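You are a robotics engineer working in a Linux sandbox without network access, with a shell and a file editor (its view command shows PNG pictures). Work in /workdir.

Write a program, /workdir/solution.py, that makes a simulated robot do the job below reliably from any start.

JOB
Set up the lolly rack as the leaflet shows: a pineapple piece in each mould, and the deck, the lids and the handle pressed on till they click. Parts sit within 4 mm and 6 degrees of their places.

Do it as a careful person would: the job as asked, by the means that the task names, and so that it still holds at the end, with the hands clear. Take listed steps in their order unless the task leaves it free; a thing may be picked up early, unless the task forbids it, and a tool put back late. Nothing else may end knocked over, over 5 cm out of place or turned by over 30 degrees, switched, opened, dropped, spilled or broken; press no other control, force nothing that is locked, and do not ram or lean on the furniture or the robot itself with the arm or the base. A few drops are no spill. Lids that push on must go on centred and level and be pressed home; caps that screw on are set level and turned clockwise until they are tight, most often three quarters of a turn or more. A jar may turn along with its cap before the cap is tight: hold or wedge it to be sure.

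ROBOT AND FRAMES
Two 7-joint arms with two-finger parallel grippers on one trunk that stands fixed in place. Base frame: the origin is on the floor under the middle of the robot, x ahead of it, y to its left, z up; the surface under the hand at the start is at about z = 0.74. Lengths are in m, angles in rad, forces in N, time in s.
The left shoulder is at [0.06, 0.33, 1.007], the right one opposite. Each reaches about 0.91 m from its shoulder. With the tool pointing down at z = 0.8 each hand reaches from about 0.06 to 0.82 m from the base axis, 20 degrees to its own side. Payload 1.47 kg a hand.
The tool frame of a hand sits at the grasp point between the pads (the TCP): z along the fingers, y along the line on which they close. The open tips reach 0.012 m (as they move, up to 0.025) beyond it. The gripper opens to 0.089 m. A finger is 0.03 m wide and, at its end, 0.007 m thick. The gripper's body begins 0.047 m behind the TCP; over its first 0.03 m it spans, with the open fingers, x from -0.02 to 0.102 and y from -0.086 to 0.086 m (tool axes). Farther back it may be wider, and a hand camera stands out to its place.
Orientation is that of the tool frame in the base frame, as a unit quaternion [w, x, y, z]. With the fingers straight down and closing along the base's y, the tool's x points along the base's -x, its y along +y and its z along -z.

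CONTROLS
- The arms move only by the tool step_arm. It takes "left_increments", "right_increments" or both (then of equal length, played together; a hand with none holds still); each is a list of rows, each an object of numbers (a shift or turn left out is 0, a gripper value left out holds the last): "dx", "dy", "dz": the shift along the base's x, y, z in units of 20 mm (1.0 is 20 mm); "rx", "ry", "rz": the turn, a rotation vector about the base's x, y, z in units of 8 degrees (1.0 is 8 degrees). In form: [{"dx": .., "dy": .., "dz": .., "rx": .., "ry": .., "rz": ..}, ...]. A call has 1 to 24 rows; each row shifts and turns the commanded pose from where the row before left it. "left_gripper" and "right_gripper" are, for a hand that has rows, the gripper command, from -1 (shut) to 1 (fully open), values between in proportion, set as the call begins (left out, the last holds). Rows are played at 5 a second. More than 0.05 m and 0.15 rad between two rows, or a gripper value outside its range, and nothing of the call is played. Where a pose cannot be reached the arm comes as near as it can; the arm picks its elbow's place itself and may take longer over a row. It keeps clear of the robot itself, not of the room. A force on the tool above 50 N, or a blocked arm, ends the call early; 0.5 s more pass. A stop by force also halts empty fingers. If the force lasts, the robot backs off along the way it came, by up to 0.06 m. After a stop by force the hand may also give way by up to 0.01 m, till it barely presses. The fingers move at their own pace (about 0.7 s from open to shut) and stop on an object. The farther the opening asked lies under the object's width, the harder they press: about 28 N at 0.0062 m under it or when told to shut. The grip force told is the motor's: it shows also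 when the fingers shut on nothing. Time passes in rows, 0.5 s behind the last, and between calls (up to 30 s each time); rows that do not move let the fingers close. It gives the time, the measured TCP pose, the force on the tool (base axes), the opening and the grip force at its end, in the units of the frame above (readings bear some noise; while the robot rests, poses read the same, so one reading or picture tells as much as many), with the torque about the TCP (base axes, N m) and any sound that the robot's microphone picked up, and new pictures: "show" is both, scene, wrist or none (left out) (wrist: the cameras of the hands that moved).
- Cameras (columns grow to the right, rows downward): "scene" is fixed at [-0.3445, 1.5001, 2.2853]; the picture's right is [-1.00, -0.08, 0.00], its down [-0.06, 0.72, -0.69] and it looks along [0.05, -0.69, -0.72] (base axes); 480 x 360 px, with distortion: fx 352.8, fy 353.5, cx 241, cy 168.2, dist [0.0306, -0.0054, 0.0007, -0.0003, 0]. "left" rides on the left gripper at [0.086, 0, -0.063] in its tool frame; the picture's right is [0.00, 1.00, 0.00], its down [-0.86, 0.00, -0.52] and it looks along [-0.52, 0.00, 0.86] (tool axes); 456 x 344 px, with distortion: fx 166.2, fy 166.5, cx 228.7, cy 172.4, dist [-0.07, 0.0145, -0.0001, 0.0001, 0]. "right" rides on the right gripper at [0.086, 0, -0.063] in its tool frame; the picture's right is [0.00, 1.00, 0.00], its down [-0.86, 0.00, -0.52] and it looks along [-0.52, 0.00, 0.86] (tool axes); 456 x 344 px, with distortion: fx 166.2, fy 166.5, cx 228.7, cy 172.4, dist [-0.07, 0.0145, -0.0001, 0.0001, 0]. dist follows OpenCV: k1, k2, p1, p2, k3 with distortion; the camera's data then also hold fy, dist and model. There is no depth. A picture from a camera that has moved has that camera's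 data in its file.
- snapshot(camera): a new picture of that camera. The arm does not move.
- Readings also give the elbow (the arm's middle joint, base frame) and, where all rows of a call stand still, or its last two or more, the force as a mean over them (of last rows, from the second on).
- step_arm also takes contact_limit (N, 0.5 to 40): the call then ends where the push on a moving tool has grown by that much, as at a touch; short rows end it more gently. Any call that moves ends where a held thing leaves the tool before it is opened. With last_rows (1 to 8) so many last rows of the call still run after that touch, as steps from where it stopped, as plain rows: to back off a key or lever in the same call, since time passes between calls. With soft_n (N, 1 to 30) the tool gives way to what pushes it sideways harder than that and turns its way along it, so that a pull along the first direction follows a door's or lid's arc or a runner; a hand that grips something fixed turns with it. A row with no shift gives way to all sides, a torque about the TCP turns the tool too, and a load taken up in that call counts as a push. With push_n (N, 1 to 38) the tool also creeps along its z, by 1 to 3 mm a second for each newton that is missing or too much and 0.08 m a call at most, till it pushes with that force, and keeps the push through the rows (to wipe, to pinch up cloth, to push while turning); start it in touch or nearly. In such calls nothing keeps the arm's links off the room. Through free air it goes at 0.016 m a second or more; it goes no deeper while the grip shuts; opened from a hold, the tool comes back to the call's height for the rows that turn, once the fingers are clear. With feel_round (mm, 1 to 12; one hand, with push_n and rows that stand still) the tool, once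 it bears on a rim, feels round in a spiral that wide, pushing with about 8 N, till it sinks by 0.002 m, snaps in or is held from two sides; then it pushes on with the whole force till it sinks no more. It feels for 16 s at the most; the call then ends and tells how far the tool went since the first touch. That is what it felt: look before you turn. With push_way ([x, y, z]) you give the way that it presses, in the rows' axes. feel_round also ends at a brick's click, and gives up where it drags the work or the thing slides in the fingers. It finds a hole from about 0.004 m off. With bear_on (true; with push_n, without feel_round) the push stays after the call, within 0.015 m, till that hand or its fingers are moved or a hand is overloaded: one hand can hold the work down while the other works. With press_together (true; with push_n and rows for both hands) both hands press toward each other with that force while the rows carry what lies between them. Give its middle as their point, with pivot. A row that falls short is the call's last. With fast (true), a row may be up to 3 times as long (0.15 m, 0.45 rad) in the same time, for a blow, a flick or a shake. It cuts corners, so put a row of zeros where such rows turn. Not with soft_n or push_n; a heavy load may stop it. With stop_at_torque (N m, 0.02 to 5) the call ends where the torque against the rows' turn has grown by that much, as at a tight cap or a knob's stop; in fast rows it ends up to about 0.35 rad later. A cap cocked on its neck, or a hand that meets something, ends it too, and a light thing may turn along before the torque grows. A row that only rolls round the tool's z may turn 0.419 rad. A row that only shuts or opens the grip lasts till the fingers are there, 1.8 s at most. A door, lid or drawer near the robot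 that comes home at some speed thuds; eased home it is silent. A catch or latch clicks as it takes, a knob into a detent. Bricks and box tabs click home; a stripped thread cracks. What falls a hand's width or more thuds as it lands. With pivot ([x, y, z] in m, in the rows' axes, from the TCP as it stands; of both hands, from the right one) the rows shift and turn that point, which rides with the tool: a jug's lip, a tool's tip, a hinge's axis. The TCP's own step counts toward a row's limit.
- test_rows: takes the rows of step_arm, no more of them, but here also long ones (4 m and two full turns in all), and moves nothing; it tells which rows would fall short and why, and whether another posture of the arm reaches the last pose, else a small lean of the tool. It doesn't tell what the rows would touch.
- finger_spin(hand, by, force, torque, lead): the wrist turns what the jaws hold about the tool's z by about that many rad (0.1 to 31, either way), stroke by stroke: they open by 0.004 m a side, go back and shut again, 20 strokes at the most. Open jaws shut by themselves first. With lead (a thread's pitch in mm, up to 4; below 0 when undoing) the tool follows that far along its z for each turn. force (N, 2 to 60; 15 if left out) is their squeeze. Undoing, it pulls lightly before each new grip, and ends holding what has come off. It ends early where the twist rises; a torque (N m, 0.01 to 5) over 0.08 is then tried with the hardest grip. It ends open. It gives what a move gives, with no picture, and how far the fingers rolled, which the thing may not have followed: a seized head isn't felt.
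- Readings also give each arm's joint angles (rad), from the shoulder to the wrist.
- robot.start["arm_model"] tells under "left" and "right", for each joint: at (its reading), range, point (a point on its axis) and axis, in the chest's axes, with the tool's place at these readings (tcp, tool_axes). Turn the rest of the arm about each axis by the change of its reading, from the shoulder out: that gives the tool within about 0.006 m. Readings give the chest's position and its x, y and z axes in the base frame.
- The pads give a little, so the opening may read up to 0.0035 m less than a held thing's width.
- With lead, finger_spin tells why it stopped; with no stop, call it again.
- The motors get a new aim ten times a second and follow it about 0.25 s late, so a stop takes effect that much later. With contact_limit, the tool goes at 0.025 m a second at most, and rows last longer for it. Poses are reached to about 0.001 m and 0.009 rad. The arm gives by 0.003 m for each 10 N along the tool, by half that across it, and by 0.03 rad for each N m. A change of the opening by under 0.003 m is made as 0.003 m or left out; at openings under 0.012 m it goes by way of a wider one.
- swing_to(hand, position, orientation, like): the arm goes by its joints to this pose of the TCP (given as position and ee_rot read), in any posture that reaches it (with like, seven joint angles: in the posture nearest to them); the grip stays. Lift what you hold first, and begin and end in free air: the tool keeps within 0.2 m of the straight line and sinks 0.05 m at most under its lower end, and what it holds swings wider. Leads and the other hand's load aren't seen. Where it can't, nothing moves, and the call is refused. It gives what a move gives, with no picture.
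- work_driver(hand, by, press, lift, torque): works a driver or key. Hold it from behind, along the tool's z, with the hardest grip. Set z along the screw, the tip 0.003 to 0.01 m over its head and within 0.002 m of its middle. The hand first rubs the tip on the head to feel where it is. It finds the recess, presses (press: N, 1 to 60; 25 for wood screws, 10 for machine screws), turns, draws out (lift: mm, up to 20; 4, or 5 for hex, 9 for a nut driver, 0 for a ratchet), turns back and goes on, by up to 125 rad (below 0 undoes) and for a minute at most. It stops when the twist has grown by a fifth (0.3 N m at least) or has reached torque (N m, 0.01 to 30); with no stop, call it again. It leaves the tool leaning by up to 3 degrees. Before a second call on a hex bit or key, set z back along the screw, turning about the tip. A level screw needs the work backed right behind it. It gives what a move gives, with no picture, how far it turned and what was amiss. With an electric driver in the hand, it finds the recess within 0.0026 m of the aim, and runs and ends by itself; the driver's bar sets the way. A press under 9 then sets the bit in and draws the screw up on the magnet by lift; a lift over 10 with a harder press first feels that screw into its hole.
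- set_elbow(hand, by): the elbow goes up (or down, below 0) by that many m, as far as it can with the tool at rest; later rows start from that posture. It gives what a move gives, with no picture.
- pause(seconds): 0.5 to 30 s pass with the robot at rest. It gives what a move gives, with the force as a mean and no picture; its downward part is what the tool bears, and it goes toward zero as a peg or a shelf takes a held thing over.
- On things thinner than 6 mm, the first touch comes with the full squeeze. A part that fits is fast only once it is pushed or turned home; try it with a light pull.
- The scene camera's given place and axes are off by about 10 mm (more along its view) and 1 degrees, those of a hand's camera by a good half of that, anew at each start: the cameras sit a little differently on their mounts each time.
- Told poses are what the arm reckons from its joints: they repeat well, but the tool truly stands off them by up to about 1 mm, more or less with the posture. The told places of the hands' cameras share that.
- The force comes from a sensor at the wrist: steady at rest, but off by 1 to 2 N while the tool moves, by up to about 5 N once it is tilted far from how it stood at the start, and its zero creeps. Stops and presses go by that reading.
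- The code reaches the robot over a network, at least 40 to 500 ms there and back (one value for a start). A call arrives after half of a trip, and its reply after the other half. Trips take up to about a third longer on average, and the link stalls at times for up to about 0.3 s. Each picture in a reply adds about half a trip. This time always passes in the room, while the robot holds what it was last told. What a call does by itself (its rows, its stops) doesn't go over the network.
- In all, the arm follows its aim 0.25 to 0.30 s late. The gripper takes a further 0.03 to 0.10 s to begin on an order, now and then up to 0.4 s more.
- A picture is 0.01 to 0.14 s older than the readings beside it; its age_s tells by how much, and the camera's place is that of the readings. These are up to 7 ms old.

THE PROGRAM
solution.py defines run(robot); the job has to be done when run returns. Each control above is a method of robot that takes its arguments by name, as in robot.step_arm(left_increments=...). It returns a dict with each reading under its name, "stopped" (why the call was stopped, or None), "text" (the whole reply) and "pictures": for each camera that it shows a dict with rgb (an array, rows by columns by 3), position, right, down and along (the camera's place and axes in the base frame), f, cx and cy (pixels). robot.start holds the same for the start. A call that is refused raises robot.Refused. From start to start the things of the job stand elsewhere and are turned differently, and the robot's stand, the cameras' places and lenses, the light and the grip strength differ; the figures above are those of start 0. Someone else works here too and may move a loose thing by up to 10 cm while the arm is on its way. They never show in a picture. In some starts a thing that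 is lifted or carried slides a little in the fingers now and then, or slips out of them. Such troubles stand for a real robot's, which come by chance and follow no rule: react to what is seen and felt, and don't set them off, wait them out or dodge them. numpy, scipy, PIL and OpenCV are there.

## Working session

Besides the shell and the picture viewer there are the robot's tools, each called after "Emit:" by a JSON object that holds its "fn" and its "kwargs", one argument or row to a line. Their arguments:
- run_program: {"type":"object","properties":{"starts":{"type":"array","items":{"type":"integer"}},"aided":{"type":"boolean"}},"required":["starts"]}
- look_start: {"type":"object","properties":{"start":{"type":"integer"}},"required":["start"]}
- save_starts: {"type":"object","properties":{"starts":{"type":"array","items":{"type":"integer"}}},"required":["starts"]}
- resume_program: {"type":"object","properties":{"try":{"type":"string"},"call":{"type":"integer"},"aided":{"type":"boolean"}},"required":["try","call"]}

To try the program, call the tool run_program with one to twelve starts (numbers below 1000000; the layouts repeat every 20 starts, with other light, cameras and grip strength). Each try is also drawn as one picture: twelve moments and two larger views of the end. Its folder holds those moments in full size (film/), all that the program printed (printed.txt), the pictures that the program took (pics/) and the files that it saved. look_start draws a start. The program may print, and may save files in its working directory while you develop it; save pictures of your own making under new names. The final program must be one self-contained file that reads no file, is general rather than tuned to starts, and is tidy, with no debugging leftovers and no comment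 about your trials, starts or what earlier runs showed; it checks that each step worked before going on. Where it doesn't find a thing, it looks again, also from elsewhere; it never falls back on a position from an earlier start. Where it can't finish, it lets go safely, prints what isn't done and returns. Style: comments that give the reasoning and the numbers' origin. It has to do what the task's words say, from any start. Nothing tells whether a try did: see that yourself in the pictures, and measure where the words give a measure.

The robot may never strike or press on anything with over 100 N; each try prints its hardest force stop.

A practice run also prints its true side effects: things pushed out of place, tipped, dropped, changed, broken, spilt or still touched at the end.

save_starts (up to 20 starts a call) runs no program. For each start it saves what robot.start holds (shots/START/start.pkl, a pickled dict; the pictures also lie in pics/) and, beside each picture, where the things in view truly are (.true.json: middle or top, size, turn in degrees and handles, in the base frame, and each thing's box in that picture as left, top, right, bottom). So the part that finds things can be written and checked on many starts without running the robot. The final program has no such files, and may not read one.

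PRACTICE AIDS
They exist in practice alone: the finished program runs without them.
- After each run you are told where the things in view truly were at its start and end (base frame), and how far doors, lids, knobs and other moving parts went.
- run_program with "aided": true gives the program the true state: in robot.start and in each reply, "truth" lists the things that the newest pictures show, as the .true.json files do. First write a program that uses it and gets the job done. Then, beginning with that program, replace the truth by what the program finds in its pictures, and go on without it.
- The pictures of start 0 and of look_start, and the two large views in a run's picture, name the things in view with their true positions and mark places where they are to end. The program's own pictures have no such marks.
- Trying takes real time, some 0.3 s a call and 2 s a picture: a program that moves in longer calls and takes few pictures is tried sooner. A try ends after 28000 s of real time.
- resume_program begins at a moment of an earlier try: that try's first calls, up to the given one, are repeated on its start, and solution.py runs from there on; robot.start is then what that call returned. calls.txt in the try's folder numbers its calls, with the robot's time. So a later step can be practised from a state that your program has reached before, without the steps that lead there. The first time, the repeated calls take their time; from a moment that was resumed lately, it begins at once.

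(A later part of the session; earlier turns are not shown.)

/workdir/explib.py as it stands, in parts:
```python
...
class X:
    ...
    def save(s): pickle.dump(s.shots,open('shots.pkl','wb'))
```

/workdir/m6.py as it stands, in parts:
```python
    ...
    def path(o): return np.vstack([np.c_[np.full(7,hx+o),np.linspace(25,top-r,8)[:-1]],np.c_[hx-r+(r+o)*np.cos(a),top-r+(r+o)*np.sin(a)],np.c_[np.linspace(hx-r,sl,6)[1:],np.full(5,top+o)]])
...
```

Emit:
{"fn": "run_program", "kwargs": {
  "starts": [80,81,82,83,84,85,86,87,88,89,90,91]
}}

```text
start 80: the program ran to its end; ended at 1326 s after 805 calls; force stops 0; side effects: none; picture: runs/032_start80/film.png
truly, at the start (base frame, m): lolly rack base middle [0.547, 0.223, 0.772], turned -88.0 degrees; tall lolly mould middle [0.637, 0.594, 0.786], turned -90.0 degrees; pineapple piece middle [0.367, 0.257, 0.752], turned -89.0 degrees; tall lolly mould middle [0.637, 0.512, 0.786], turned -90.0 degrees; pineapple piece middle [0.367, 0.195, 0.752], turned 97.0 degrees; tall lolly mould middle [0.696, 0.548, 0.782], turned 56.0 degrees; pineapple piece middle [0.368, 0.14, 0.752], turned -98.0 degrees; tall lolly mould middle [0.577, 0.594, 0.786], turned -90.0 degrees; pineapple piece middle [0.409, 0.259, 0.752], turned 98.0 degrees; tall lolly mould middle [0.577, 0.512, 0.786], turned -90.0 degrees; pineapple piece middle [0.409, 0.195, 0.752], turned -91.0 degrees; tall lolly mould middle [0.577, 0.43, 0.786], turned -90.0 degrees; pineapple piece middle [0.41, 0.139, 0.752], turned 86.0 degrees; rack deck middle [0.479, 0.512, 0.754], turned -90.0 degrees; stick lid middle [0.57, -0.007, 0.792], turned -85.0 degrees; stick lid middle [0.537, -0.145, 0.763], turned -152.0 degrees
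truly, at the end (base frame, m): lolly rack base middle [0.544, 0.223, 0.772], turned -87.0 degrees; tall lolly mould middle [0.577, 0.293, 0.788], turned -87.0 degrees; pineapple piece middle [0.507, 0.289, 0.758], turned 109.0 degrees; tall lolly mould middle [0.511, 0.154, 0.788], turned -87.0 degrees; pineapple piece middle [0.578, 0.289, 0.762], turned 132.0 degrees; tall lolly mould middle [0.506, 0.289, 0.788], turned 93.0 degrees; tall lolly mould middle [0.583, 0.157, 0.788], turned -87.0 degrees; tall lolly mould middle [0.509, 0.222, 0.788], turned -87.0 degrees; tall lolly mould middle [0.58, 0.225, 0.788], turned -87.0 degrees; rack deck middle [0.544, 0.223, 0.806], turned -87.0 degrees; stick lid middle [0.577, 0.293, 0.824], turned -87.0 degrees; stick lid middle [0.511, 0.154, 0.824], turned 93.0 degrees; stick lid middle [0.506, 0.289, 0.824], turned 93.0 degrees; stick lid middle [0.58, 0.225, 0.824], turned -87.0 degrees; stick lid middle [0.583, 0.157, 0.824], turned 93.0 degrees; stick lid middle [0.509, 0.222, 0.824], turned 94.0 degrees
starting over: the left hand did not get there: stopped in row 9 (left hand): the force on the tool changed by as much as was asked; the commanded pose now lies on the row's line, as far along as the tool got
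starting over: the lid caught on an edge
starting over: the handle caught on an edge
The rack is set up.

start 81: the program ran to its end; ended at 1337 s after 818 calls; force stops 0; side effects: none; picture: runs/032_start81/film.png
truly, at the start (base frame, m): lolly rack base middle [0.662, 0.159, 0.772], turned -93.0 degrees; tall lolly mould middle [0.738, 0.532, 0.786], turned -90.0 degrees; pineapple piece middle [0.493, 0.213, 0.752], turned -92.0 degrees; tall lolly mould middle [0.738, 0.45, 0.786], turned -90.0 degrees; pineapple piece middle [0.491, 0.15, 0.752], turned 94.0 degrees; tall lolly mould middle [0.848, 0.468, 0.782], turned 5.0 degrees; pineapple piece middle [0.489, 0.095, 0.752], turned -101.0 degrees; tall lolly mould middle [0.678, 0.532, 0.786], turned -90.0 degrees; pineapple piece middle [0.535, 0.212, 0.752], turned 95.0 degrees; tall lolly mould middle [0.678, 0.45, 0.786], turned -90.0 degrees; pineapple piece middle [0.533, 0.148, 0.752], turned -93.0 degrees; tall lolly mould middle [0.678, 0.368, 0.786], turned -90.0 degrees; pineapple piece middle [0.531, 0.093, 0.752], turned 83.0 degrees; rack deck middle [0.58, 0.45, 0.754], turned -90.0 degrees; stick lid middle [0.667, -0.063, 0.792], turned -91.0 degrees; stick lid middle [0.442, -0.161, 0.755], turned 3.0 degrees
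truly, at the end (base frame, m): lolly rack base middle [0.661, 0.159, 0.772], turned -93.0 degrees; tall lolly mould middle [0.7, 0.226, 0.788], turned -93.0 degrees; pineapple piece middle [0.63, 0.226, 0.758], turned 91.0 degrees; tall lolly mould middle [0.693, 0.09, 0.788], turned -93.0 degrees; tall lolly mould middle [0.629, 0.229, 0.788], turned -93.0 degrees; tall lolly mould middle [0.625, 0.162, 0.788], turned -93.0 degrees; tall lolly mould middle [0.622, 0.093, 0.788], turned -93.0 degrees; pineapple piece middle [0.698, 0.226, 0.762], turned 86.0 degrees; tall lolly mould middle [0.697, 0.158, 0.788], turned 87.0 degrees; rack deck middle [0.661, 0.159, 0.806], turned -93.0 degrees; stick lid middle [0.622, 0.093, 0.824], turned -93.0 degrees; stick lid middle [0.7, 0.226, 0.824], turned -93.0 degrees; stick lid middle [0.693, 0.09, 0.824], turned -93.0 degrees; stick lid middle [0.629, 0.229, 0.824], turned -93.0 degrees; stick lid middle [0.625, 0.162, 0.824], turned -93.0 degrees; stick lid middle [0.697, 0.158, 0.824], turned 87.0 degrees
The rack is set up.

start 82: the program ran to its end; ended at 1429 s after 729 calls; force stops 0; side effects: none; picture: runs/032_start82/film.png
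truly, at the start (base frame, m): lolly rack base middle [0.606, 0.134, 0.772], turned -93.0 degrees; tall lolly mould middle [0.695, 0.509, 0.786], turned -92.0 degrees; pineapple piece middle [0.402, 0.199, 0.752], turned -91.0 degrees; tall lolly mould middle [0.693, 0.427, 0.786], turned -92.0 degrees; pineapple piece middle [0.401, 0.136, 0.752], turned 95.0 degrees; tall lolly mould middle [0.817, 0.438, 0.782], turned 35.0 degrees; pineapple piece middle [0.401, 0.081, 0.752], turned -100.0 degrees; tall lolly mould middle [0.635, 0.511, 0.786], turned -92.0 degrees; pineapple piece middle [0.444, 0.199, 0.752], turned 96.0 degrees; tall lolly mould middle [0.633, 0.429, 0.786], turned -92.0 degrees; pineapple piece middle [0.443, 0.135, 0.752], turned -92.0 degrees; tall lolly mould middle [0.63, 0.347, 0.786], turned -92.0 degrees; pineapple piece middle [0.443, 0.08, 0.752], turned 84.0 degrees; rack deck middle [0.535, 0.432, 0.754], turned -92.0 degrees; stick lid middle [0.62, -0.073, 0.792], turned -92.0 degrees; stick lid middle [0.617, -0.155, 0.792], turned -92.0 degrees
truly, at the end (base frame, m): lolly rack base middle [0.605, 0.134, 0.772], turned -92.0 degrees; tall lolly mould middle [0.568, 0.135, 0.788], turned -93.0 degrees; tall lolly mould middle [0.571, 0.204, 0.788], turned -92.0 degrees; pineapple piece middle [0.644, 0.204, 0.758], turned -76.0 degrees; tall lolly mould middle [0.644, 0.2, 0.788], turned -92.0 degrees; tall lolly mould middle [0.566, 0.067, 0.788], turned -93.0 degrees; tall lolly mould middle [0.64, 0.133, 0.788], turned -92.0 degrees; tall lolly mould middle [0.637, 0.065, 0.788], turned -92.0 degrees; rack deck middle [0.605, 0.134, 0.806], turned -92.0 degrees; stick lid middle [0.566, 0.067, 0.824], turned -93.0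 degrees; stick lid middle [0.568, 0.135, 0.824], turned -93.0 degrees; stick lid middle [0.637, 0.065, 0.824], turned -93.0 degrees; stick lid middle [0.644, 0.2, 0.824], turned -93.0 degrees; stick lid middle [0.571, 0.204, 0.824], turned -91.0 degrees; stick lid middle [0.64, 0.133, 0.824], turned -92.0 degrees; carrying handle middle [0.605, 0.134, 0.851], turned -93.0 degrees
starting over: the lid caught on an edge
The rack is set up.

start 83: the program ran to its end; ended at 1552 s after 774 calls; force stops 0; side effects: none; picture: runs/032_start83/film.png
truly, at the start (base frame, m): lolly rack base middle [0.546, 0.034, 0.772], turned -92.0 degrees; tall lolly mould middle [0.638, 0.432, 0.786], turned -90.0 degrees; pineapple piece middle [0.383, 0.089, 0.752], turned -101.0 degrees; tall lolly mould middle [0.638, 0.35, 0.786], turned -90.0 degrees; pineapple piece middle [0.371, 0.028, 0.752], turned 85.0 degrees; tall lolly mould middle [0.701, 0.311, 0.782], turned 102.0 degrees; pineapple piece middle [0.36, -0.026, 0.752], turned -110.0 degrees; tall lolly mould middle [0.578, 0.432, 0.786], turned -90.0 degrees; pineapple piece middle [0.424, 0.082, 0.752], turned 86.0 degrees; tall lolly mould middle [0.578, 0.35, 0.786], turned -90.0 degrees; pineapple piece middle [0.412, 0.02, 0.752], turned -103.0 degrees; tall lolly mould middle [0.578, 0.268, 0.786], turned -90.0 degrees; pineapple piece middle [0.401, -0.035, 0.752], turned 74.0 degrees; rack deck middle [0.48, 0.35, 0.754], turned -90.0 degrees; stick lid middle [0.56, -0.168, 0.792], turned -90.0 degrees; stick lid middle [0.385, -0.397, 0.761], turned -107.0 degrees
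truly, at the end (base frame, m): lolly rack base middle [0.545, 0.034, 0.772], turned -91.0 degrees; tall lolly mould middle [0.582, 0.102, 0.788], turned -91.0 degrees; tall lolly mould middle [0.581, 0.033, 0.788], turned -91.0 degrees; tall lolly mould middle [0.51, 0.103, 0.788], turned 89.0 degrees; pineapple piece middle [0.58, 0.099, 0.762], turned 102.0 degrees; tall lolly mould middle [0.508, 0.034, 0.788], turned -91.0 degrees; pineapple piece middle [0.581, 0.037, 0.762], turned 120.0 degrees; tall lolly mould middle [0.579, -0.035, 0.788], turned -91.0 degrees; tall lolly mould middle [0.506, -0.034, 0.788], turned -91.0 degrees; rack deck middle [0.545, 0.034, 0.806], turned -91.0 degrees; stick lid middle [0.579, -0.035, 0.824], turned -91.0 degrees; stick lid middle [0.51, 0.103, 0.824], turned -91.0 degrees; stick lid middle [0.582, 0.102, 0.824], turned 89.0 degrees; stick lid middle [0.506, -0.034, 0.824], turned -92.0 degrees; stick lid middle [0.508, 0.034, 0.824], turned -92.0 degrees; stick lid middle [0.581, 0.033, 0.824], turned -91.0 degrees
starting over: the deck slipped from the left hand
starting over: the lid caught on an edge
starting over: the lid caught on an edge
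The rack is set up.

start 84: the program ran to its end; ended at 1134 s after 684 calls; force stops 0; side effects: none; picture: runs/032_start84/film.png
truly, at the start (base frame, m): lolly rack base middle [0.647, 0.127, 0.772], turned -90.0 degrees; tall lolly mould middle [0.738, 0.482, 0.786], turned -90.0 degrees; pineapple piece middle [0.472, 0.14, 0.752], turned -93.0 degrees; tall lolly mould middle [0.738, 0.4, 0.786], turned -90.0 degrees; pineapple piece middle [0.468, 0.077, 0.752], turned 93.0 degrees; tall lolly mould middle [0.88, 0.397, 0.782], turned 16.0 degrees; pineapple piece middle [0.465, 0.022, 0.752], turned -102.0 degrees; tall lolly mould middle [0.678, 0.482, 0.786], turned -90.0 degrees; pineapple piece middle [0.514, 0.138, 0.752], turned 94.0 degrees; tall lolly mould middle [0.678, 0.4, 0.786], turned -90.0 degrees; pineapple piece middle [0.51, 0.075, 0.752], turned -95.0 degrees; tall lolly mould middle [0.678, 0.318, 0.786], turned -90.0 degrees; pineapple piece middle [0.507, 0.019, 0.752], turned 82.0 degrees; rack deck middle [0.58, 0.4, 0.754], turned -90.0 degrees; stick lid middle [0.666, -0.112, 0.792], turned -89.0 degrees; stick lid middle [0.667, -0.194, 0.792], turned -89.0 degrees
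truly, at the end (base frame, m): lolly rack base middle [0.645, 0.128, 0.772], turned -89.0 degrees; tall lolly mould middle [0.68, 0.197, 0.788], turned -90.0 degrees; pineapple piece middle [0.609, 0.126, 0.762], turned 116.0 degrees; tall lolly mould middle [0.682, 0.06, 0.788], turned -89.0 degrees; tall lolly mould middle [0.609, 0.196, 0.788], turned -89.0 degrees; tall lolly mould middle [0.61, 0.127, 0.788], turned -89.0 degrees; tall lolly mould middle [0.61, 0.059, 0.788], turned -89.0 degrees; tall lolly mould middle [0.682, 0.129, 0.788], turned -89.0 degrees; pineapple piece middle [0.607, 0.19, 0.758], turned 84.0 degrees; rack deck middle [0.645, 0.128, 0.806], turned -89.0 degrees; stick lid middle [0.61, 0.127, 0.824], turned -89.0 degrees; stick lid middle [0.682, 0.06, 0.824], turned -89.0 degrees; stick lid middle [0.61, 0.059, 0.824], turned -89.0 degrees; stick lid middle [0.609, 0.196, 0.824], turned -90.0 degrees; stick lid middle [0.68, 0.197, 0.824], turned -90.0 degrees; stick lid middle [0.682, 0.129, 0.824], turned -90.0 degrees
starting over: the handle caught on an edge
The rack is set up.

start 85: the program ran to its end; ended at 1832 s after 1148 calls; force stops 0; side effects: none; picture: runs/032_start85/film.png
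truly, at the start (base frame, m): lolly rack base middle [0.589, 0.225, 0.772], turned -87.0 degrees; tall lolly mould middle [0.691, 0.614, 0.786], turned -88.0 degrees; pineapple piece middle [0.41, 0.273, 0.752], turned -90.0 degrees; tall lolly mould middle [0.693, 0.532, 0.786], turned -88.0 degrees; pineapple piece middle [0.41, 0.21, 0.752], turned 96.0 degrees; tall lolly mould middle [0.844, 0.558, 0.782], turned -128.0 degrees; pineapple piece middle [0.411, 0.155, 0.752], turned -99.0 degrees; tall lolly mould middle [0.631, 0.612, 0.786], turned -88.0 degrees; pineapple piece middle [0.452, 0.274, 0.752], turned 98.0 degrees; tall lolly mould middle [0.633, 0.53, 0.786], turned -88.0 degrees; pineapple piece middle [0.452, 0.21, 0.752], turned -91.0 degrees; tall lolly mould middle [0.636, 0.448, 0.786], turned -88.0 degrees; pineapple piece middle [0.453, 0.155, 0.752], turned 86.0 degrees; rack deck middle [0.535, 0.527, 0.754], turned -88.0 degrees; stick lid middle [0.61, 0.032, 0.792], turned -90.0 degrees; stick lid middle [0.542, -0.042, 0.791], turned 67.0 degrees
truly, at the end (base frame, m): lolly rack base middle [0.588, 0.225, 0.772], turned -87.0 degrees; tall lolly mould middle [0.555, 0.156, 0.788], turned -87.0 degrees; pineapple piece middle [0.618, 0.301, 0.758], turned -83.0 degrees; tall lolly mould middle [0.624, 0.227, 0.788], turned -87.0 degrees; tall lolly mould middle [0.62, 0.295, 0.788], turned 93.0 degrees; tall lolly mould middle [0.551, 0.223, 0.788], turned -87.0 degrees; pineapple piece middle [0.624, 0.222, 0.758], turned 93.0 degrees; tall lolly mould middle [0.549, 0.292, 0.788], turned -87.0 degrees; tall lolly mould middle [0.628, 0.159, 0.788], turned -87.0 degrees; rack deck middle [0.588, 0.225, 0.806], turned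 -87.0 degrees; stick lid middle [0.628, 0.159, 0.824], turned -87.0 degrees; stick lid middle [0.549, 0.292, 0.824], turned 93.0 degrees; stick lid middle [0.555, 0.156, 0.824], turned -87.0 degrees; stick lid middle [0.62, 0.295, 0.824], turned -87.0 degrees; stick lid middle [0.624, 0.227, 0.824], turned -87.0 degrees; stick lid middle [0.551, 0.223, 0.824], turned 92.0 degrees
starting over: the mould slipped from the left hand
starting over: no mould is to be had
starting over: no mould is to be had
starting over: no mould is to be had
starting over: the left hand did not get hold of the mould
starting over: no mould is to be had
starting over: no mould is to be had
starting over: the left hand did not get there: out of reach
starting over: the pineapple piece slipped from the left hand
starting over: the lid caught on an edge
starting over: the lid caught on an edge
starting over: the lid caught on an edge
starting over: the handle caught on an edge
The rack is set up.

start 86: the program ran to its end; ended at 1270 s after 717 calls; force stops 0; side effects: none; picture: runs/032_start86/film.png
truly, at the start (base frame, m): lolly rack base middle [0.601, 0.136, 0.772], turned -86.0 degrees; tall lolly mould middle [0.688, 0.532, 0.786], turned -90.0 degrees; pineapple piece middle [0.416, 0.179, 0.752], turned -96.0 degrees; tall lolly mould middle [0.688, 0.45, 0.786], turned -90.0 degrees; pineapple piece middle [0.409, 0.116, 0.752], turned 90.0 degrees; tall lolly mould middle [0.783, 0.49, 0.782], turned -16.0 degrees; pineapple piece middle [0.404, 0.061, 0.752], turned -105.0 degrees; tall lolly mould middle [0.628, 0.532, 0.786], turned -90.0 degrees; pineapple piece middle [0.457, 0.175, 0.752], turned 91.0 degrees; tall lolly mould middle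 [0.628, 0.45, 0.786], turned -90.0 degrees; pineapple piece middle [0.451, 0.112, 0.752], turned -97.0 degrees; tall lolly mould middle [0.628, 0.368, 0.786], turned -90.0 degrees; pineapple piece middle [0.445, 0.057, 0.752], turned 79.0 degrees; rack deck middle [0.53, 0.45, 0.754], turned -90.0 degrees; stick lid middle [0.61, -0.068, 0.792], turned -90.0 degrees; stick lid middle [0.61, -0.15, 0.792], turned -90.0 degrees
truly, at the end (base frame, m): lolly rack base middle [0.6, 0.136, 0.772], turned -86.0 degrees; tall lolly mould middle [0.559, 0.2, 0.788], turned -86.0 degrees; tall lolly mould middle [0.569, 0.065, 0.788], turned -86.0 degrees; tall lolly mould middle [0.631, 0.206, 0.788], turned -86.0 degrees; tall lolly mould middle [0.565, 0.132, 0.788], turned -86.0 degrees; tall lolly mould middle [0.636, 0.139, 0.788], turned -85.0 degrees; tall lolly mould middle [0.641, 0.071, 0.788], turned -86.0 degrees; pineapple piece middle [0.562, 0.194, 0.758], turned 93.0 degrees; rack deck middle [0.6, 0.136, 0.806], turned -86.0 degrees; stick lid middle [0.569, 0.065, 0.824], turned -85.0 degrees; stick lid middle [0.565, 0.132, 0.824], turned -85.0 degrees; stick lid middle [0.559, 0.2, 0.824], turned 94.0 degrees; stick lid middle [0.631, 0.206, 0.824], turned -86.0 degrees; stick lid middle [0.636, 0.139, 0.824], turned 95.0 degrees; stick lid middle [0.641, 0.071, 0.824], turned 95.0 degrees; carrying handle middle [0.6, 0.136, 0.851], turned -86.0 degrees
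starting over: the pineapple piece is not where it was
starting over: the handle caught on an edge
The rack is set up.

start 87: the program ran to its end; ended at 1589 s after 862 calls; force stops 0; side effects: none; picture: runs/032_start87/film.png
truly, at the start (base frame, m): lolly rack base middle [0.551, 0.2, 0.772], turned -88.0 degrees; tall lolly mould middle [0.638, 0.582, 0.786], turned -90.0 degrees; pineapple piece middle [0.38, 0.266, 0.752], turned -90.0 degrees; tall lolly mould middle [0.638, 0.5, 0.786], turned -90.0 degrees; pineapple piece middle [0.381, 0.203, 0.752], turned 96.0 degrees; tall lolly mould middle [0.776, 0.471, 0.782], turned -119.0 degrees; pineapple piece middle [0.381, 0.148, 0.752], turned -99.0 degrees; tall lolly mould middle [0.578, 0.582, 0.786], turned -90.0 degrees; pineapple piece middle [0.422, 0.267, 0.752], turned 97.0 degrees; tall lolly mould middle [0.578, 0.5, 0.786], turned -90.0 degrees; pineapple piece middle [0.423, 0.203, 0.752], turned -91.0 degrees; tall lolly mould middle [0.578, 0.418, 0.786], turned -90.0 degrees; pineapple piece middle [0.423, 0.148, 0.752], turned 85.0 degrees; rack deck middle [0.48, 0.5, 0.754], turned -90.0 degrees; stick lid middle [0.568, -0.002, 0.792], turned -90.0 degrees; stick lid middle [0.521, -0.155, 0.765], turned -152.0 degrees
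truly, at the end (base frame, m): lolly rack base middle [0.55, 0.198, 0.772], turned -87.0 degrees; tall lolly mould middle [0.51, 0.265, 0.788], turned -87.0 degrees; tall lolly mould middle [0.514, 0.197, 0.788], turned -87.0 degrees; tall lolly mould middle [0.517, 0.13, 0.788], turned -87.0 degrees; pineapple piece middle [0.509, 0.259, 0.758], turned 89.0 degrees; tall lolly mould middle [0.586, 0.2, 0.788], turned -87.0 degrees; tall lolly mould middle [0.588, 0.133, 0.788], turned -87.0 degrees; pineapple piece middle [0.587, 0.194, 0.758], turned -96.0 degrees; tall lolly mould middle [0.582, 0.268, 0.788], turned -87.0 degrees; pineapple piece middle [0.581, 0.262, 0.758], turned -84.0 degrees; rack deck middle [0.55, 0.198, 0.806], turned -87.0 degrees; stick lid middle [0.582, 0.268, 0.824], turned -87.0 degrees; stick lid middle [0.514, 0.197, 0.824], turned -87.0 degrees; stick lid middle [0.517, 0.13, 0.824], turned 93.0 degrees; stick lid middle [0.586, 0.2, 0.824], turned -88.0 degrees; stick lid middle [0.588, 0.133, 0.824], turned 93.0 degrees
starting over: the handle caught on an edge
The rack is set up.

start 88: the program ran to its end; ended at 1340 s after 725 calls; force stops 0; side effects: none; picture: runs/032_start88/film.png
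truly, at the start (base frame, m): lolly rack base middle [0.509, 0.149, 0.772], turned -89.0 degrees; tall lolly mould middle [0.593, 0.524, 0.786], turned -90.0 degrees; pineapple piece middle [0.315, 0.233, 0.752], turned -88.0 degrees; tall lolly mould middle [0.593, 0.442, 0.786], turned -90.0 degrees; pineapple piece middle [0.318, 0.171, 0.752], turned 98.0 degrees; tall lolly mould middle [0.593, 0.36, 0.786], turned -90.0 degrees; pineapple piece middle [0.32, 0.116, 0.752], turned -97.0 degrees; tall lolly mould middle [0.533, 0.524, 0.786], turned -90.0 degrees; pineapple piece middle [0.357, 0.236, 0.752], turned 99.0 degrees; tall lolly mould middle [0.533, 0.442, 0.786], turned -90.0 degrees; pineapple piece middle [0.36, 0.172, 0.752], turned -89.0 degrees; tall lolly mould middle [0.754, 0.435, 0.782], turned 152.0 degrees; pineapple piece middle [0.362, 0.117, 0.752], turned 87.0 degrees; rack deck middle [0.435, 0.442, 0.754], turned -90.0 degrees; stick lid middle [0.518, -0.052, 0.792], turned -86.0 degrees; stick lid middle [0.524, -0.134, 0.792], turned -86.0 degrees
truly, at the end (base frame, m): lolly rack base middle [0.507, 0.149, 0.772], turned -89.0 degrees; tall lolly mould middle [0.471, 0.148, 0.788], turned -89.0 degrees; pineapple piece middle [0.543, 0.211, 0.758], turned 95.0 degrees; tall lolly mould middle [0.542, 0.218, 0.788], turned -89.0 degrees; pineapple piece middle [0.472, 0.212, 0.758], turned 91.0 degrees; tall lolly mould middle [0.543, 0.081, 0.788], turned -89.0 degrees; tall lolly mould middle [0.543, 0.15, 0.788], turned -89.0 degrees; tall lolly mould middle [0.47, 0.217, 0.788], turned 91.0 degrees; rack deck middle [0.507, 0.149, 0.806], turned -89.0 degrees; stick lid middle [0.542, 0.218, 0.824], turned -89.0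 degrees; stick lid middle [0.472, 0.08, 0.824], turned -89.0 degrees; stick lid middle [0.47, 0.217, 0.824], turned 91.0 degrees; stick lid middle [0.543, 0.15, 0.824], turned -89.0 degrees; stick lid middle [0.543, 0.081, 0.824], turned 91.0 degrees; stick lid middle [0.471, 0.148, 0.824], turned 91.0 degrees; carrying handle middle [0.507, 0.149, 0.851], turned 91.0 degrees
starting over: the lid did not click
starting over: the handle caught on an edge
The rack is set up.

start 89: the program ran to its end; ended at 1262 s after 747 calls; force stops 0; side effects: none; picture: runs/032_start89/film.png
truly, at the start (base frame, m): lolly rack base middle [0.606, 0.212, 0.772], turned -89.0 degrees; tall lolly mould middle [0.688, 0.582, 0.786], turned -90.0 degrees; pineapple piece middle [0.444, 0.261, 0.752], turned -92.0 degrees; tall lolly mould middle [0.688, 0.5, 0.786], turned -90.0 degrees; pineapple piece middle [0.442, 0.198, 0.752], turned 94.0 degrees; tall lolly mould middle [0.784, 0.511, 0.782], turned 90.0 degrees; pineapple piece middle [0.44, 0.143, 0.752], turned -101.0 degrees; tall lolly mould middle [0.628, 0.582, 0.786], turned -90.0 degrees; pineapple piece middle [0.486, 0.26, 0.752], turned 95.0 degrees; tall lolly mould middle [0.628, 0.5, 0.786], turned -90.0 degrees; pineapple piece middle [0.484, 0.197, 0.752], turned -93.0 degrees; tall lolly mould middle [0.844, 0.552, 0.782], turned 119.0 degrees; pineapple piece middle [0.482, 0.141, 0.752], turned 83.0 degrees; rack deck middle [0.53, 0.5, 0.754], turned -90.0 degrees; stick lid middle [0.621, -0.042, 0.792], turned -85.0 degrees; stick lid middle [0.579, -0.146, 0.759], turned 33.0 degrees
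truly, at the end (base frame, m): lolly rack base middle [0.605, 0.212, 0.772], turned -89.0 degrees; tall lolly mould middle [0.569, 0.143, 0.788], turned -89.0 degrees; tall lolly mould middle [0.567, 0.28, 0.788], turned -89.0 degrees; pineapple piece middle [0.641, 0.282, 0.758], turned -97.0 degrees; tall lolly mould middle [0.641, 0.145, 0.788], turned 91.0 degrees; tall lolly mould middle [0.568, 0.211, 0.788], turned -89.0 degrees; tall lolly mould middle [0.64, 0.213, 0.788], turned -89.0 degrees; tall lolly mould middle [0.639, 0.281, 0.788], turned 91.0 degrees; rack deck middle [0.605, 0.212, 0.806], turned -89.0 degrees; stick lid middle [0.639, 0.281, 0.824], turned -89.0 degrees; stick lid middle [0.568, 0.211, 0.824], turned -89.0 degrees; stick lid middle [0.569, 0.143, 0.824], turned 91.0 degrees; stick lid middle [0.64, 0.213, 0.824], turned -89.0 degrees; stick lid middle [0.567, 0.28, 0.824], turned 91.0 degrees; stick lid middle [0.641, 0.145, 0.824], turned 91.0 degrees; carrying handle middle [0.605, 0.212, 0.851], turned -89.0 degrees
The rack is set up.

start 90: the program ran to its end; ended at 1273 s after 769 calls; force stops 0; side effects: none; picture: runs/032_start90/film.png
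truly, at the start (base frame, m): lolly rack base middle [0.658, 0.14, 0.772], turned -90.0 degrees; tall lolly mould middle [0.738, 0.532, 0.786], turned -90.0 degrees; pineapple piece middle [0.476, 0.196, 0.752], turned -82.0 degrees; tall lolly mould middle [0.738, 0.45, 0.786], turned -90.0 degrees; pineapple piece middle [0.485, 0.134, 0.752], turned 104.0 degrees; tall lolly mould middle [0.88, 0.443, 0.782], turned 76.0 degrees; pineapple piece middle [0.493, 0.08, 0.752], turned -91.0 degrees; tall lolly mould middle [0.678, 0.532, 0.786], turned -90.0 degrees; pineapple piece middle [0.518, 0.203, 0.752], turned 105.0 degrees; tall lolly mould middle [0.678, 0.45, 0.786], turned -90.0 degrees; pineapple piece middle [0.527, 0.14, 0.752], turned -83.0 degrees; tall lolly mould middle [0.808, 0.463, 0.782], turned -10.0 degrees; pineapple piece middle [0.535, 0.085, 0.752], turned 93.0 degrees; rack deck middle [0.58, 0.45, 0.754], turned -90.0 degrees; stick lid middle [0.67, -0.059, 0.792], turned -88.0 degrees; stick lid middle [0.626, -0.139, 0.774], turned -78.0 degrees
truly, at the end (base frame, m): lolly rack base middle [0.658, 0.14, 0.772], turned -90.0 degrees; tall lolly mould middle [0.693, 0.209, 0.788], turned -90.0 degrees; tall lolly mould middle [0.621, 0.071, 0.788], turned -90.0 degrees; pineapple piece middle [0.694, 0.083, 0.762], turned 108.0 degrees; tall lolly mould middle [0.694, 0.073, 0.788], turned 90.0 degrees; tall lolly mould middle [0.621, 0.14, 0.788], turned -90.0 degrees; pineapple piece middle [0.694, 0.204, 0.758], turned 107.0 degrees; tall lolly mould middle [0.693, 0.141, 0.788], turned 90.0 degrees; tall lolly mould middle [0.622, 0.209, 0.788], turned -90.0 degrees; rack deck middle [0.658, 0.14, 0.806], turned -90.0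 degrees; stick lid middle [0.621, 0.071, 0.824], turned -90.0 degrees; stick lid middle [0.694, 0.073, 0.824], turned -90.0 degrees; stick lid middle [0.621, 0.14, 0.824], turned 90.0 degrees; stick lid middle [0.622, 0.209, 0.824], turned -90.0 degrees; stick lid middle [0.693, 0.209, 0.824], turned 90.0 degrees; stick lid middle [0.693, 0.141, 0.824], turned 90.0 degrees
starting over: the lid caught on an edge
The rack is set up.

start 91: the program ran to its end; ended at 1243 s after 684 calls; force stops 0; side effects: none; picture: runs/032_start91/film.png
truly, at the start (base frame, m): lolly rack base middle [0.512, 0.201, 0.772], turned -92.0 degrees; tall lolly mould middle [0.588, 0.582, 0.786], turned -90.0 degrees; pineapple piece middle [0.342, 0.263, 0.752], turned -88.0 degrees; tall lolly mould middle [0.588, 0.5, 0.786], turned -90.0 degrees; pineapple piece middle [0.344, 0.2, 0.752], turned 98.0 degrees; tall lolly mould middle [0.684, 0.509, 0.782], turned -112.0 degrees; pineapple piece middle [0.347, 0.145, 0.752], turned -97.0 degrees; tall lolly mould middle [0.528, 0.582, 0.786], turned -90.0 degrees; pineapple piece middle [0.384, 0.265, 0.752], turned 99.0 degrees; tall lolly mould middle [0.528, 0.5, 0.786], turned -90.0 degrees; pineapple piece middle [0.386, 0.201, 0.752], turned -89.0 degrees; tall lolly mould middle [0.528, 0.418, 0.786], turned -90.0 degrees; pineapple piece middle [0.389, 0.146, 0.752], turned 87.0 degrees; rack deck middle [0.43, 0.5, 0.754], turned -90.0 degrees; stick lid middle [0.51, -0.018, 0.792], turned -90.0 degrees; stick lid middle [0.51, -0.1, 0.792], turned -90.0 degrees
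truly, at the end (base frame, m): lolly rack base middle [0.51, 0.201, 0.772], turned -92.0 degrees; tall lolly mould middle [0.547, 0.2, 0.788], turned -92.0 degrees; tall lolly mould middle [0.474, 0.202, 0.788], turned -92.0 degrees; pineapple piece middle [0.545, 0.199, 0.758], turned -89.0 degrees; tall lolly mould middle [0.477, 0.271, 0.788], turned -92.0 degrees; pineapple piece middle [0.476, 0.281, 0.762], turned 105.0 degrees; tall lolly mould middle [0.549, 0.268, 0.788], turned -92.0 degrees; tall lolly mould middle [0.544, 0.132, 0.788], turned -92.0 degrees; tall lolly mould middle [0.471, 0.134, 0.788], turned -92.0 degrees; rack deck middle [0.51, 0.201, 0.806], turned -92.0 degrees; stick lid middle [0.547, 0.2, 0.824], turned -92.0 degrees; stick lid middle [0.549, 0.268, 0.824], turned -92.0 degrees; stick lid middle [0.471, 0.134, 0.824], turned 87.0 degrees; stick lid middle [0.544, 0.132, 0.824], turned -92.0 degrees; stick lid middle [0.474, 0.202, 0.824], turned -92.0 degrees; stick lid middle [0.477, 0.271, 0.824], turned -92.0 degrees
The rack is set up.
```

```bash
cd /workdir && md5sum solution.py solution_final_a.py && ls runs/032_start80 runs/032_start80/film && for s in 80 81 82 83 84 85 86 87 88 89 90 91; do echo -n "$s: "; ls runs/032_start$s/pics/*.png | tail -4 | xargs -n1 basename | tr '\n' ' '; echo; done
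```

```text
ec6ebaeb12ba24bfd803f2ed464bcfdc  solution.py
ec6ebaeb12ba24bfd803f2ed464bcfdc  solution_final_a.py
runs/032_start80:
calls.txt
film
film.png
pics
printed.txt
solution.py

runs/032_start80/film:
00_0s.png
01_42s.png
02_94s.png
03_141s.png
04_206s.png
05_293s.png
06_464s.png
07_637s.png
08_786s.png
09_920s.png
10_1137s.png
11_1326s.png
80: 826_right.png 841_right.png 844_right.png 858_left.png 
81: 848_right.png 849_left.png 858_right.png 872_left.png 
82: 753_right.png 758_right.png 771_left.png 785_right.png 
83: 801_right.png 807_right.png 819_left.png 833_right.png 
84: 703_left.png 720_left.png 723_left.png 736_right.png 
85: 977_left.png 984_right.png 994_right.png 995_left.png 
86: 737_left.png 754_left.png 757_left.png 770_right.png 
87: 888_left.png 903_left.png 906_left.png 920_right.png 
88: 744_left.png 761_left.png 764_left.png 777_right.png 
89: 771_right.png 775_right.png 789_left.png 802_right.png 
90: 793_right.png 798_right.png 810_left.png 824_right.png 
91: 700_left.png 705_left.png 719_right.png 733_left.png 
```

View /workdir/runs/032_start85/film.png

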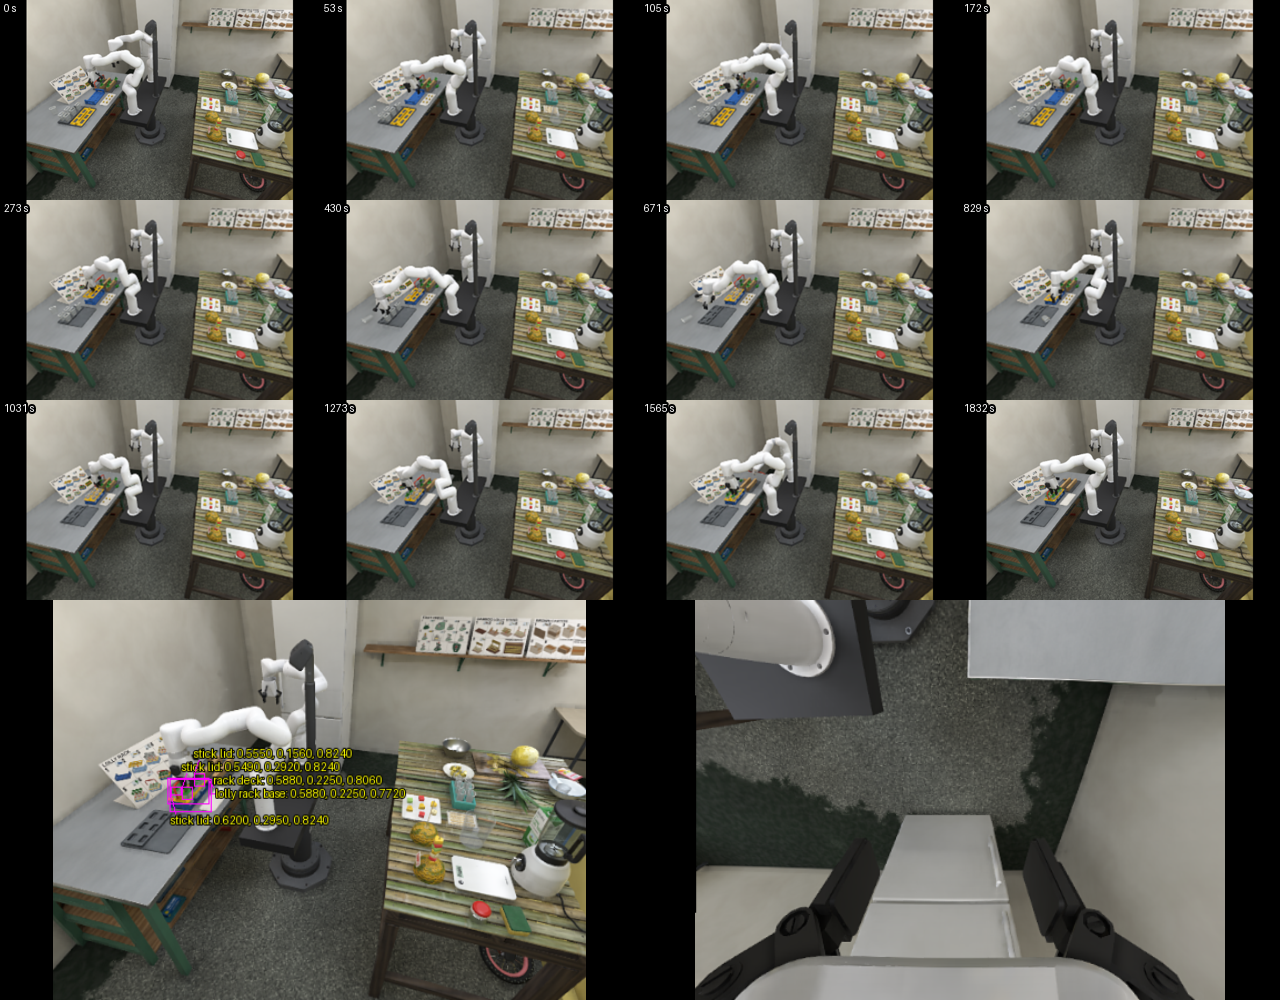

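```bash
cd /workdir && python3 - <<'E'
import glob,os,re
from PIL import Image,ImageDraw
ims=[]
for s in range(80,92):
    fs=sorted(glob.glob(f'runs/032_start{s}/pics/*.png'),key=lambda f:int(os.path.basename(f).split('_')[0]))
    im=Image.open(fs[-1]).convert('RGB'); ImageDraw.Draw(im).text((4,4),f'{s} {os.path.basename(fs[-1])}',fill=(255,0,0)); ims.append(im)
for k in range(2):
    W,H=ims[0].size; sc=1.3
    w,h=int(W*sc),int(H*sc)
    M=Image.new('RGB',(w*3,h*2))
    for i,im in enumerate(ims[k*6:k*6+6]): M.paste(im.resize((w,h),Image.LANCZOS),((i%3)*w,(i//3)*h))
    M.save(f'v/end032_{k}.png')
E
head -c 1200 runs/032_start85/calls.txt; echo; tail -n 8 runs/032_start85/calls.txt | cut -c1-260; for s in $(seq 80 91); do echo "$s snaps: $(grep -c -i -E 'snap\b|click' runs/032_start$s/calls.txt) thuds: $(grep -c -i thud runs/032_start$s/calls.txt)"; done
```

```text
1 0.0 s snapshot
2 0.2 s snapshot
3 0.3 s test_rows
4 4.3 s step_arm
5 4.4 s test_rows
6 9.8 s step_arm
7 15.2 s step_arm
8 16.2 s step_arm
9 16.3 s snapshot
10 16.5 s test_rows
11 21.9 s step_arm
12 27.3 s step_arm
13 28.5 s step_arm
14 28.6 s snapshot
15 28.7 s test_rows
16 34.1 s step_arm
17 37.5 s step_arm
18 38.7 s step_arm
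19 38.9 s test_rows
20 43.3 s step_arm
21 43.3 s snapshot
22 43.5 s test_rows
23 46.5 s step_arm
24 47.7 s step_arm
25 47.8 s snapshot
26 48.5 s test_rows
27 52.3 s step_arm
28 53.5 s step_arm
29 53.6 s test_rows
30 56.6 s step_arm
31 56.7 s snapshot
32 56.9 s test_rows
33 60.7 s step_arm
34 60.8 s snapshot
35 60.9 s test_rows
36 64.8 s step_arm
37 66.0 s step_arm
38 66.0 s snapshot
39 66.2 s test_rows
40 70.0 s step_arm
41 70.1 s snapshot
42 70.3 s test_rows
43 75.7 s step_arm
44 81.1 s step_arm
45 83.3 s step_arm
46 83.4 s snapshot
47 83.6 s test_rows
48 87.4 s step_arm
49 87.4 s snapshot
50 87.8 s test_rows
51 91.7 s step_arm
52 92.9 s step_arm
53 95.0 s swing_to
54 95.1 s test_rows
55 100.1 s step_arm
56 100.2 s snapshot
57 100.4 s test_rows
58 104.0 s step_arm
59 105.2 s step_arm
60 105.2 s snapshot
61 105.4 s test_rows
62 109.8 s step_arm
63 109.9 s s
1141 1820.0 s step_arm
1142 1822.2 s step_arm
1143 1822.3 s snapshot
1144 1822.4 s test_rows
1145 1826.0 s step_arm
1146 1826.1 s test_rows
1147 1830.9 s step_arm
1148 1832.1 s step_arm
80 snaps: 0 thuds: 0
81 snaps: 0 thuds: 0
82 snaps: 0 thuds: 0
83 snaps: 0 thuds: 0
84 snaps: 0 thuds: 0
85 snaps: 0 thuds: 0
86 snaps: 0 thuds: 0
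87 snaps: 0 thuds: 0
88 snaps: 0 thuds: 0
89 snaps: 0 thuds: 0
90 snaps: 0 thuds: 0
91 snaps: 0 thuds: 0
```

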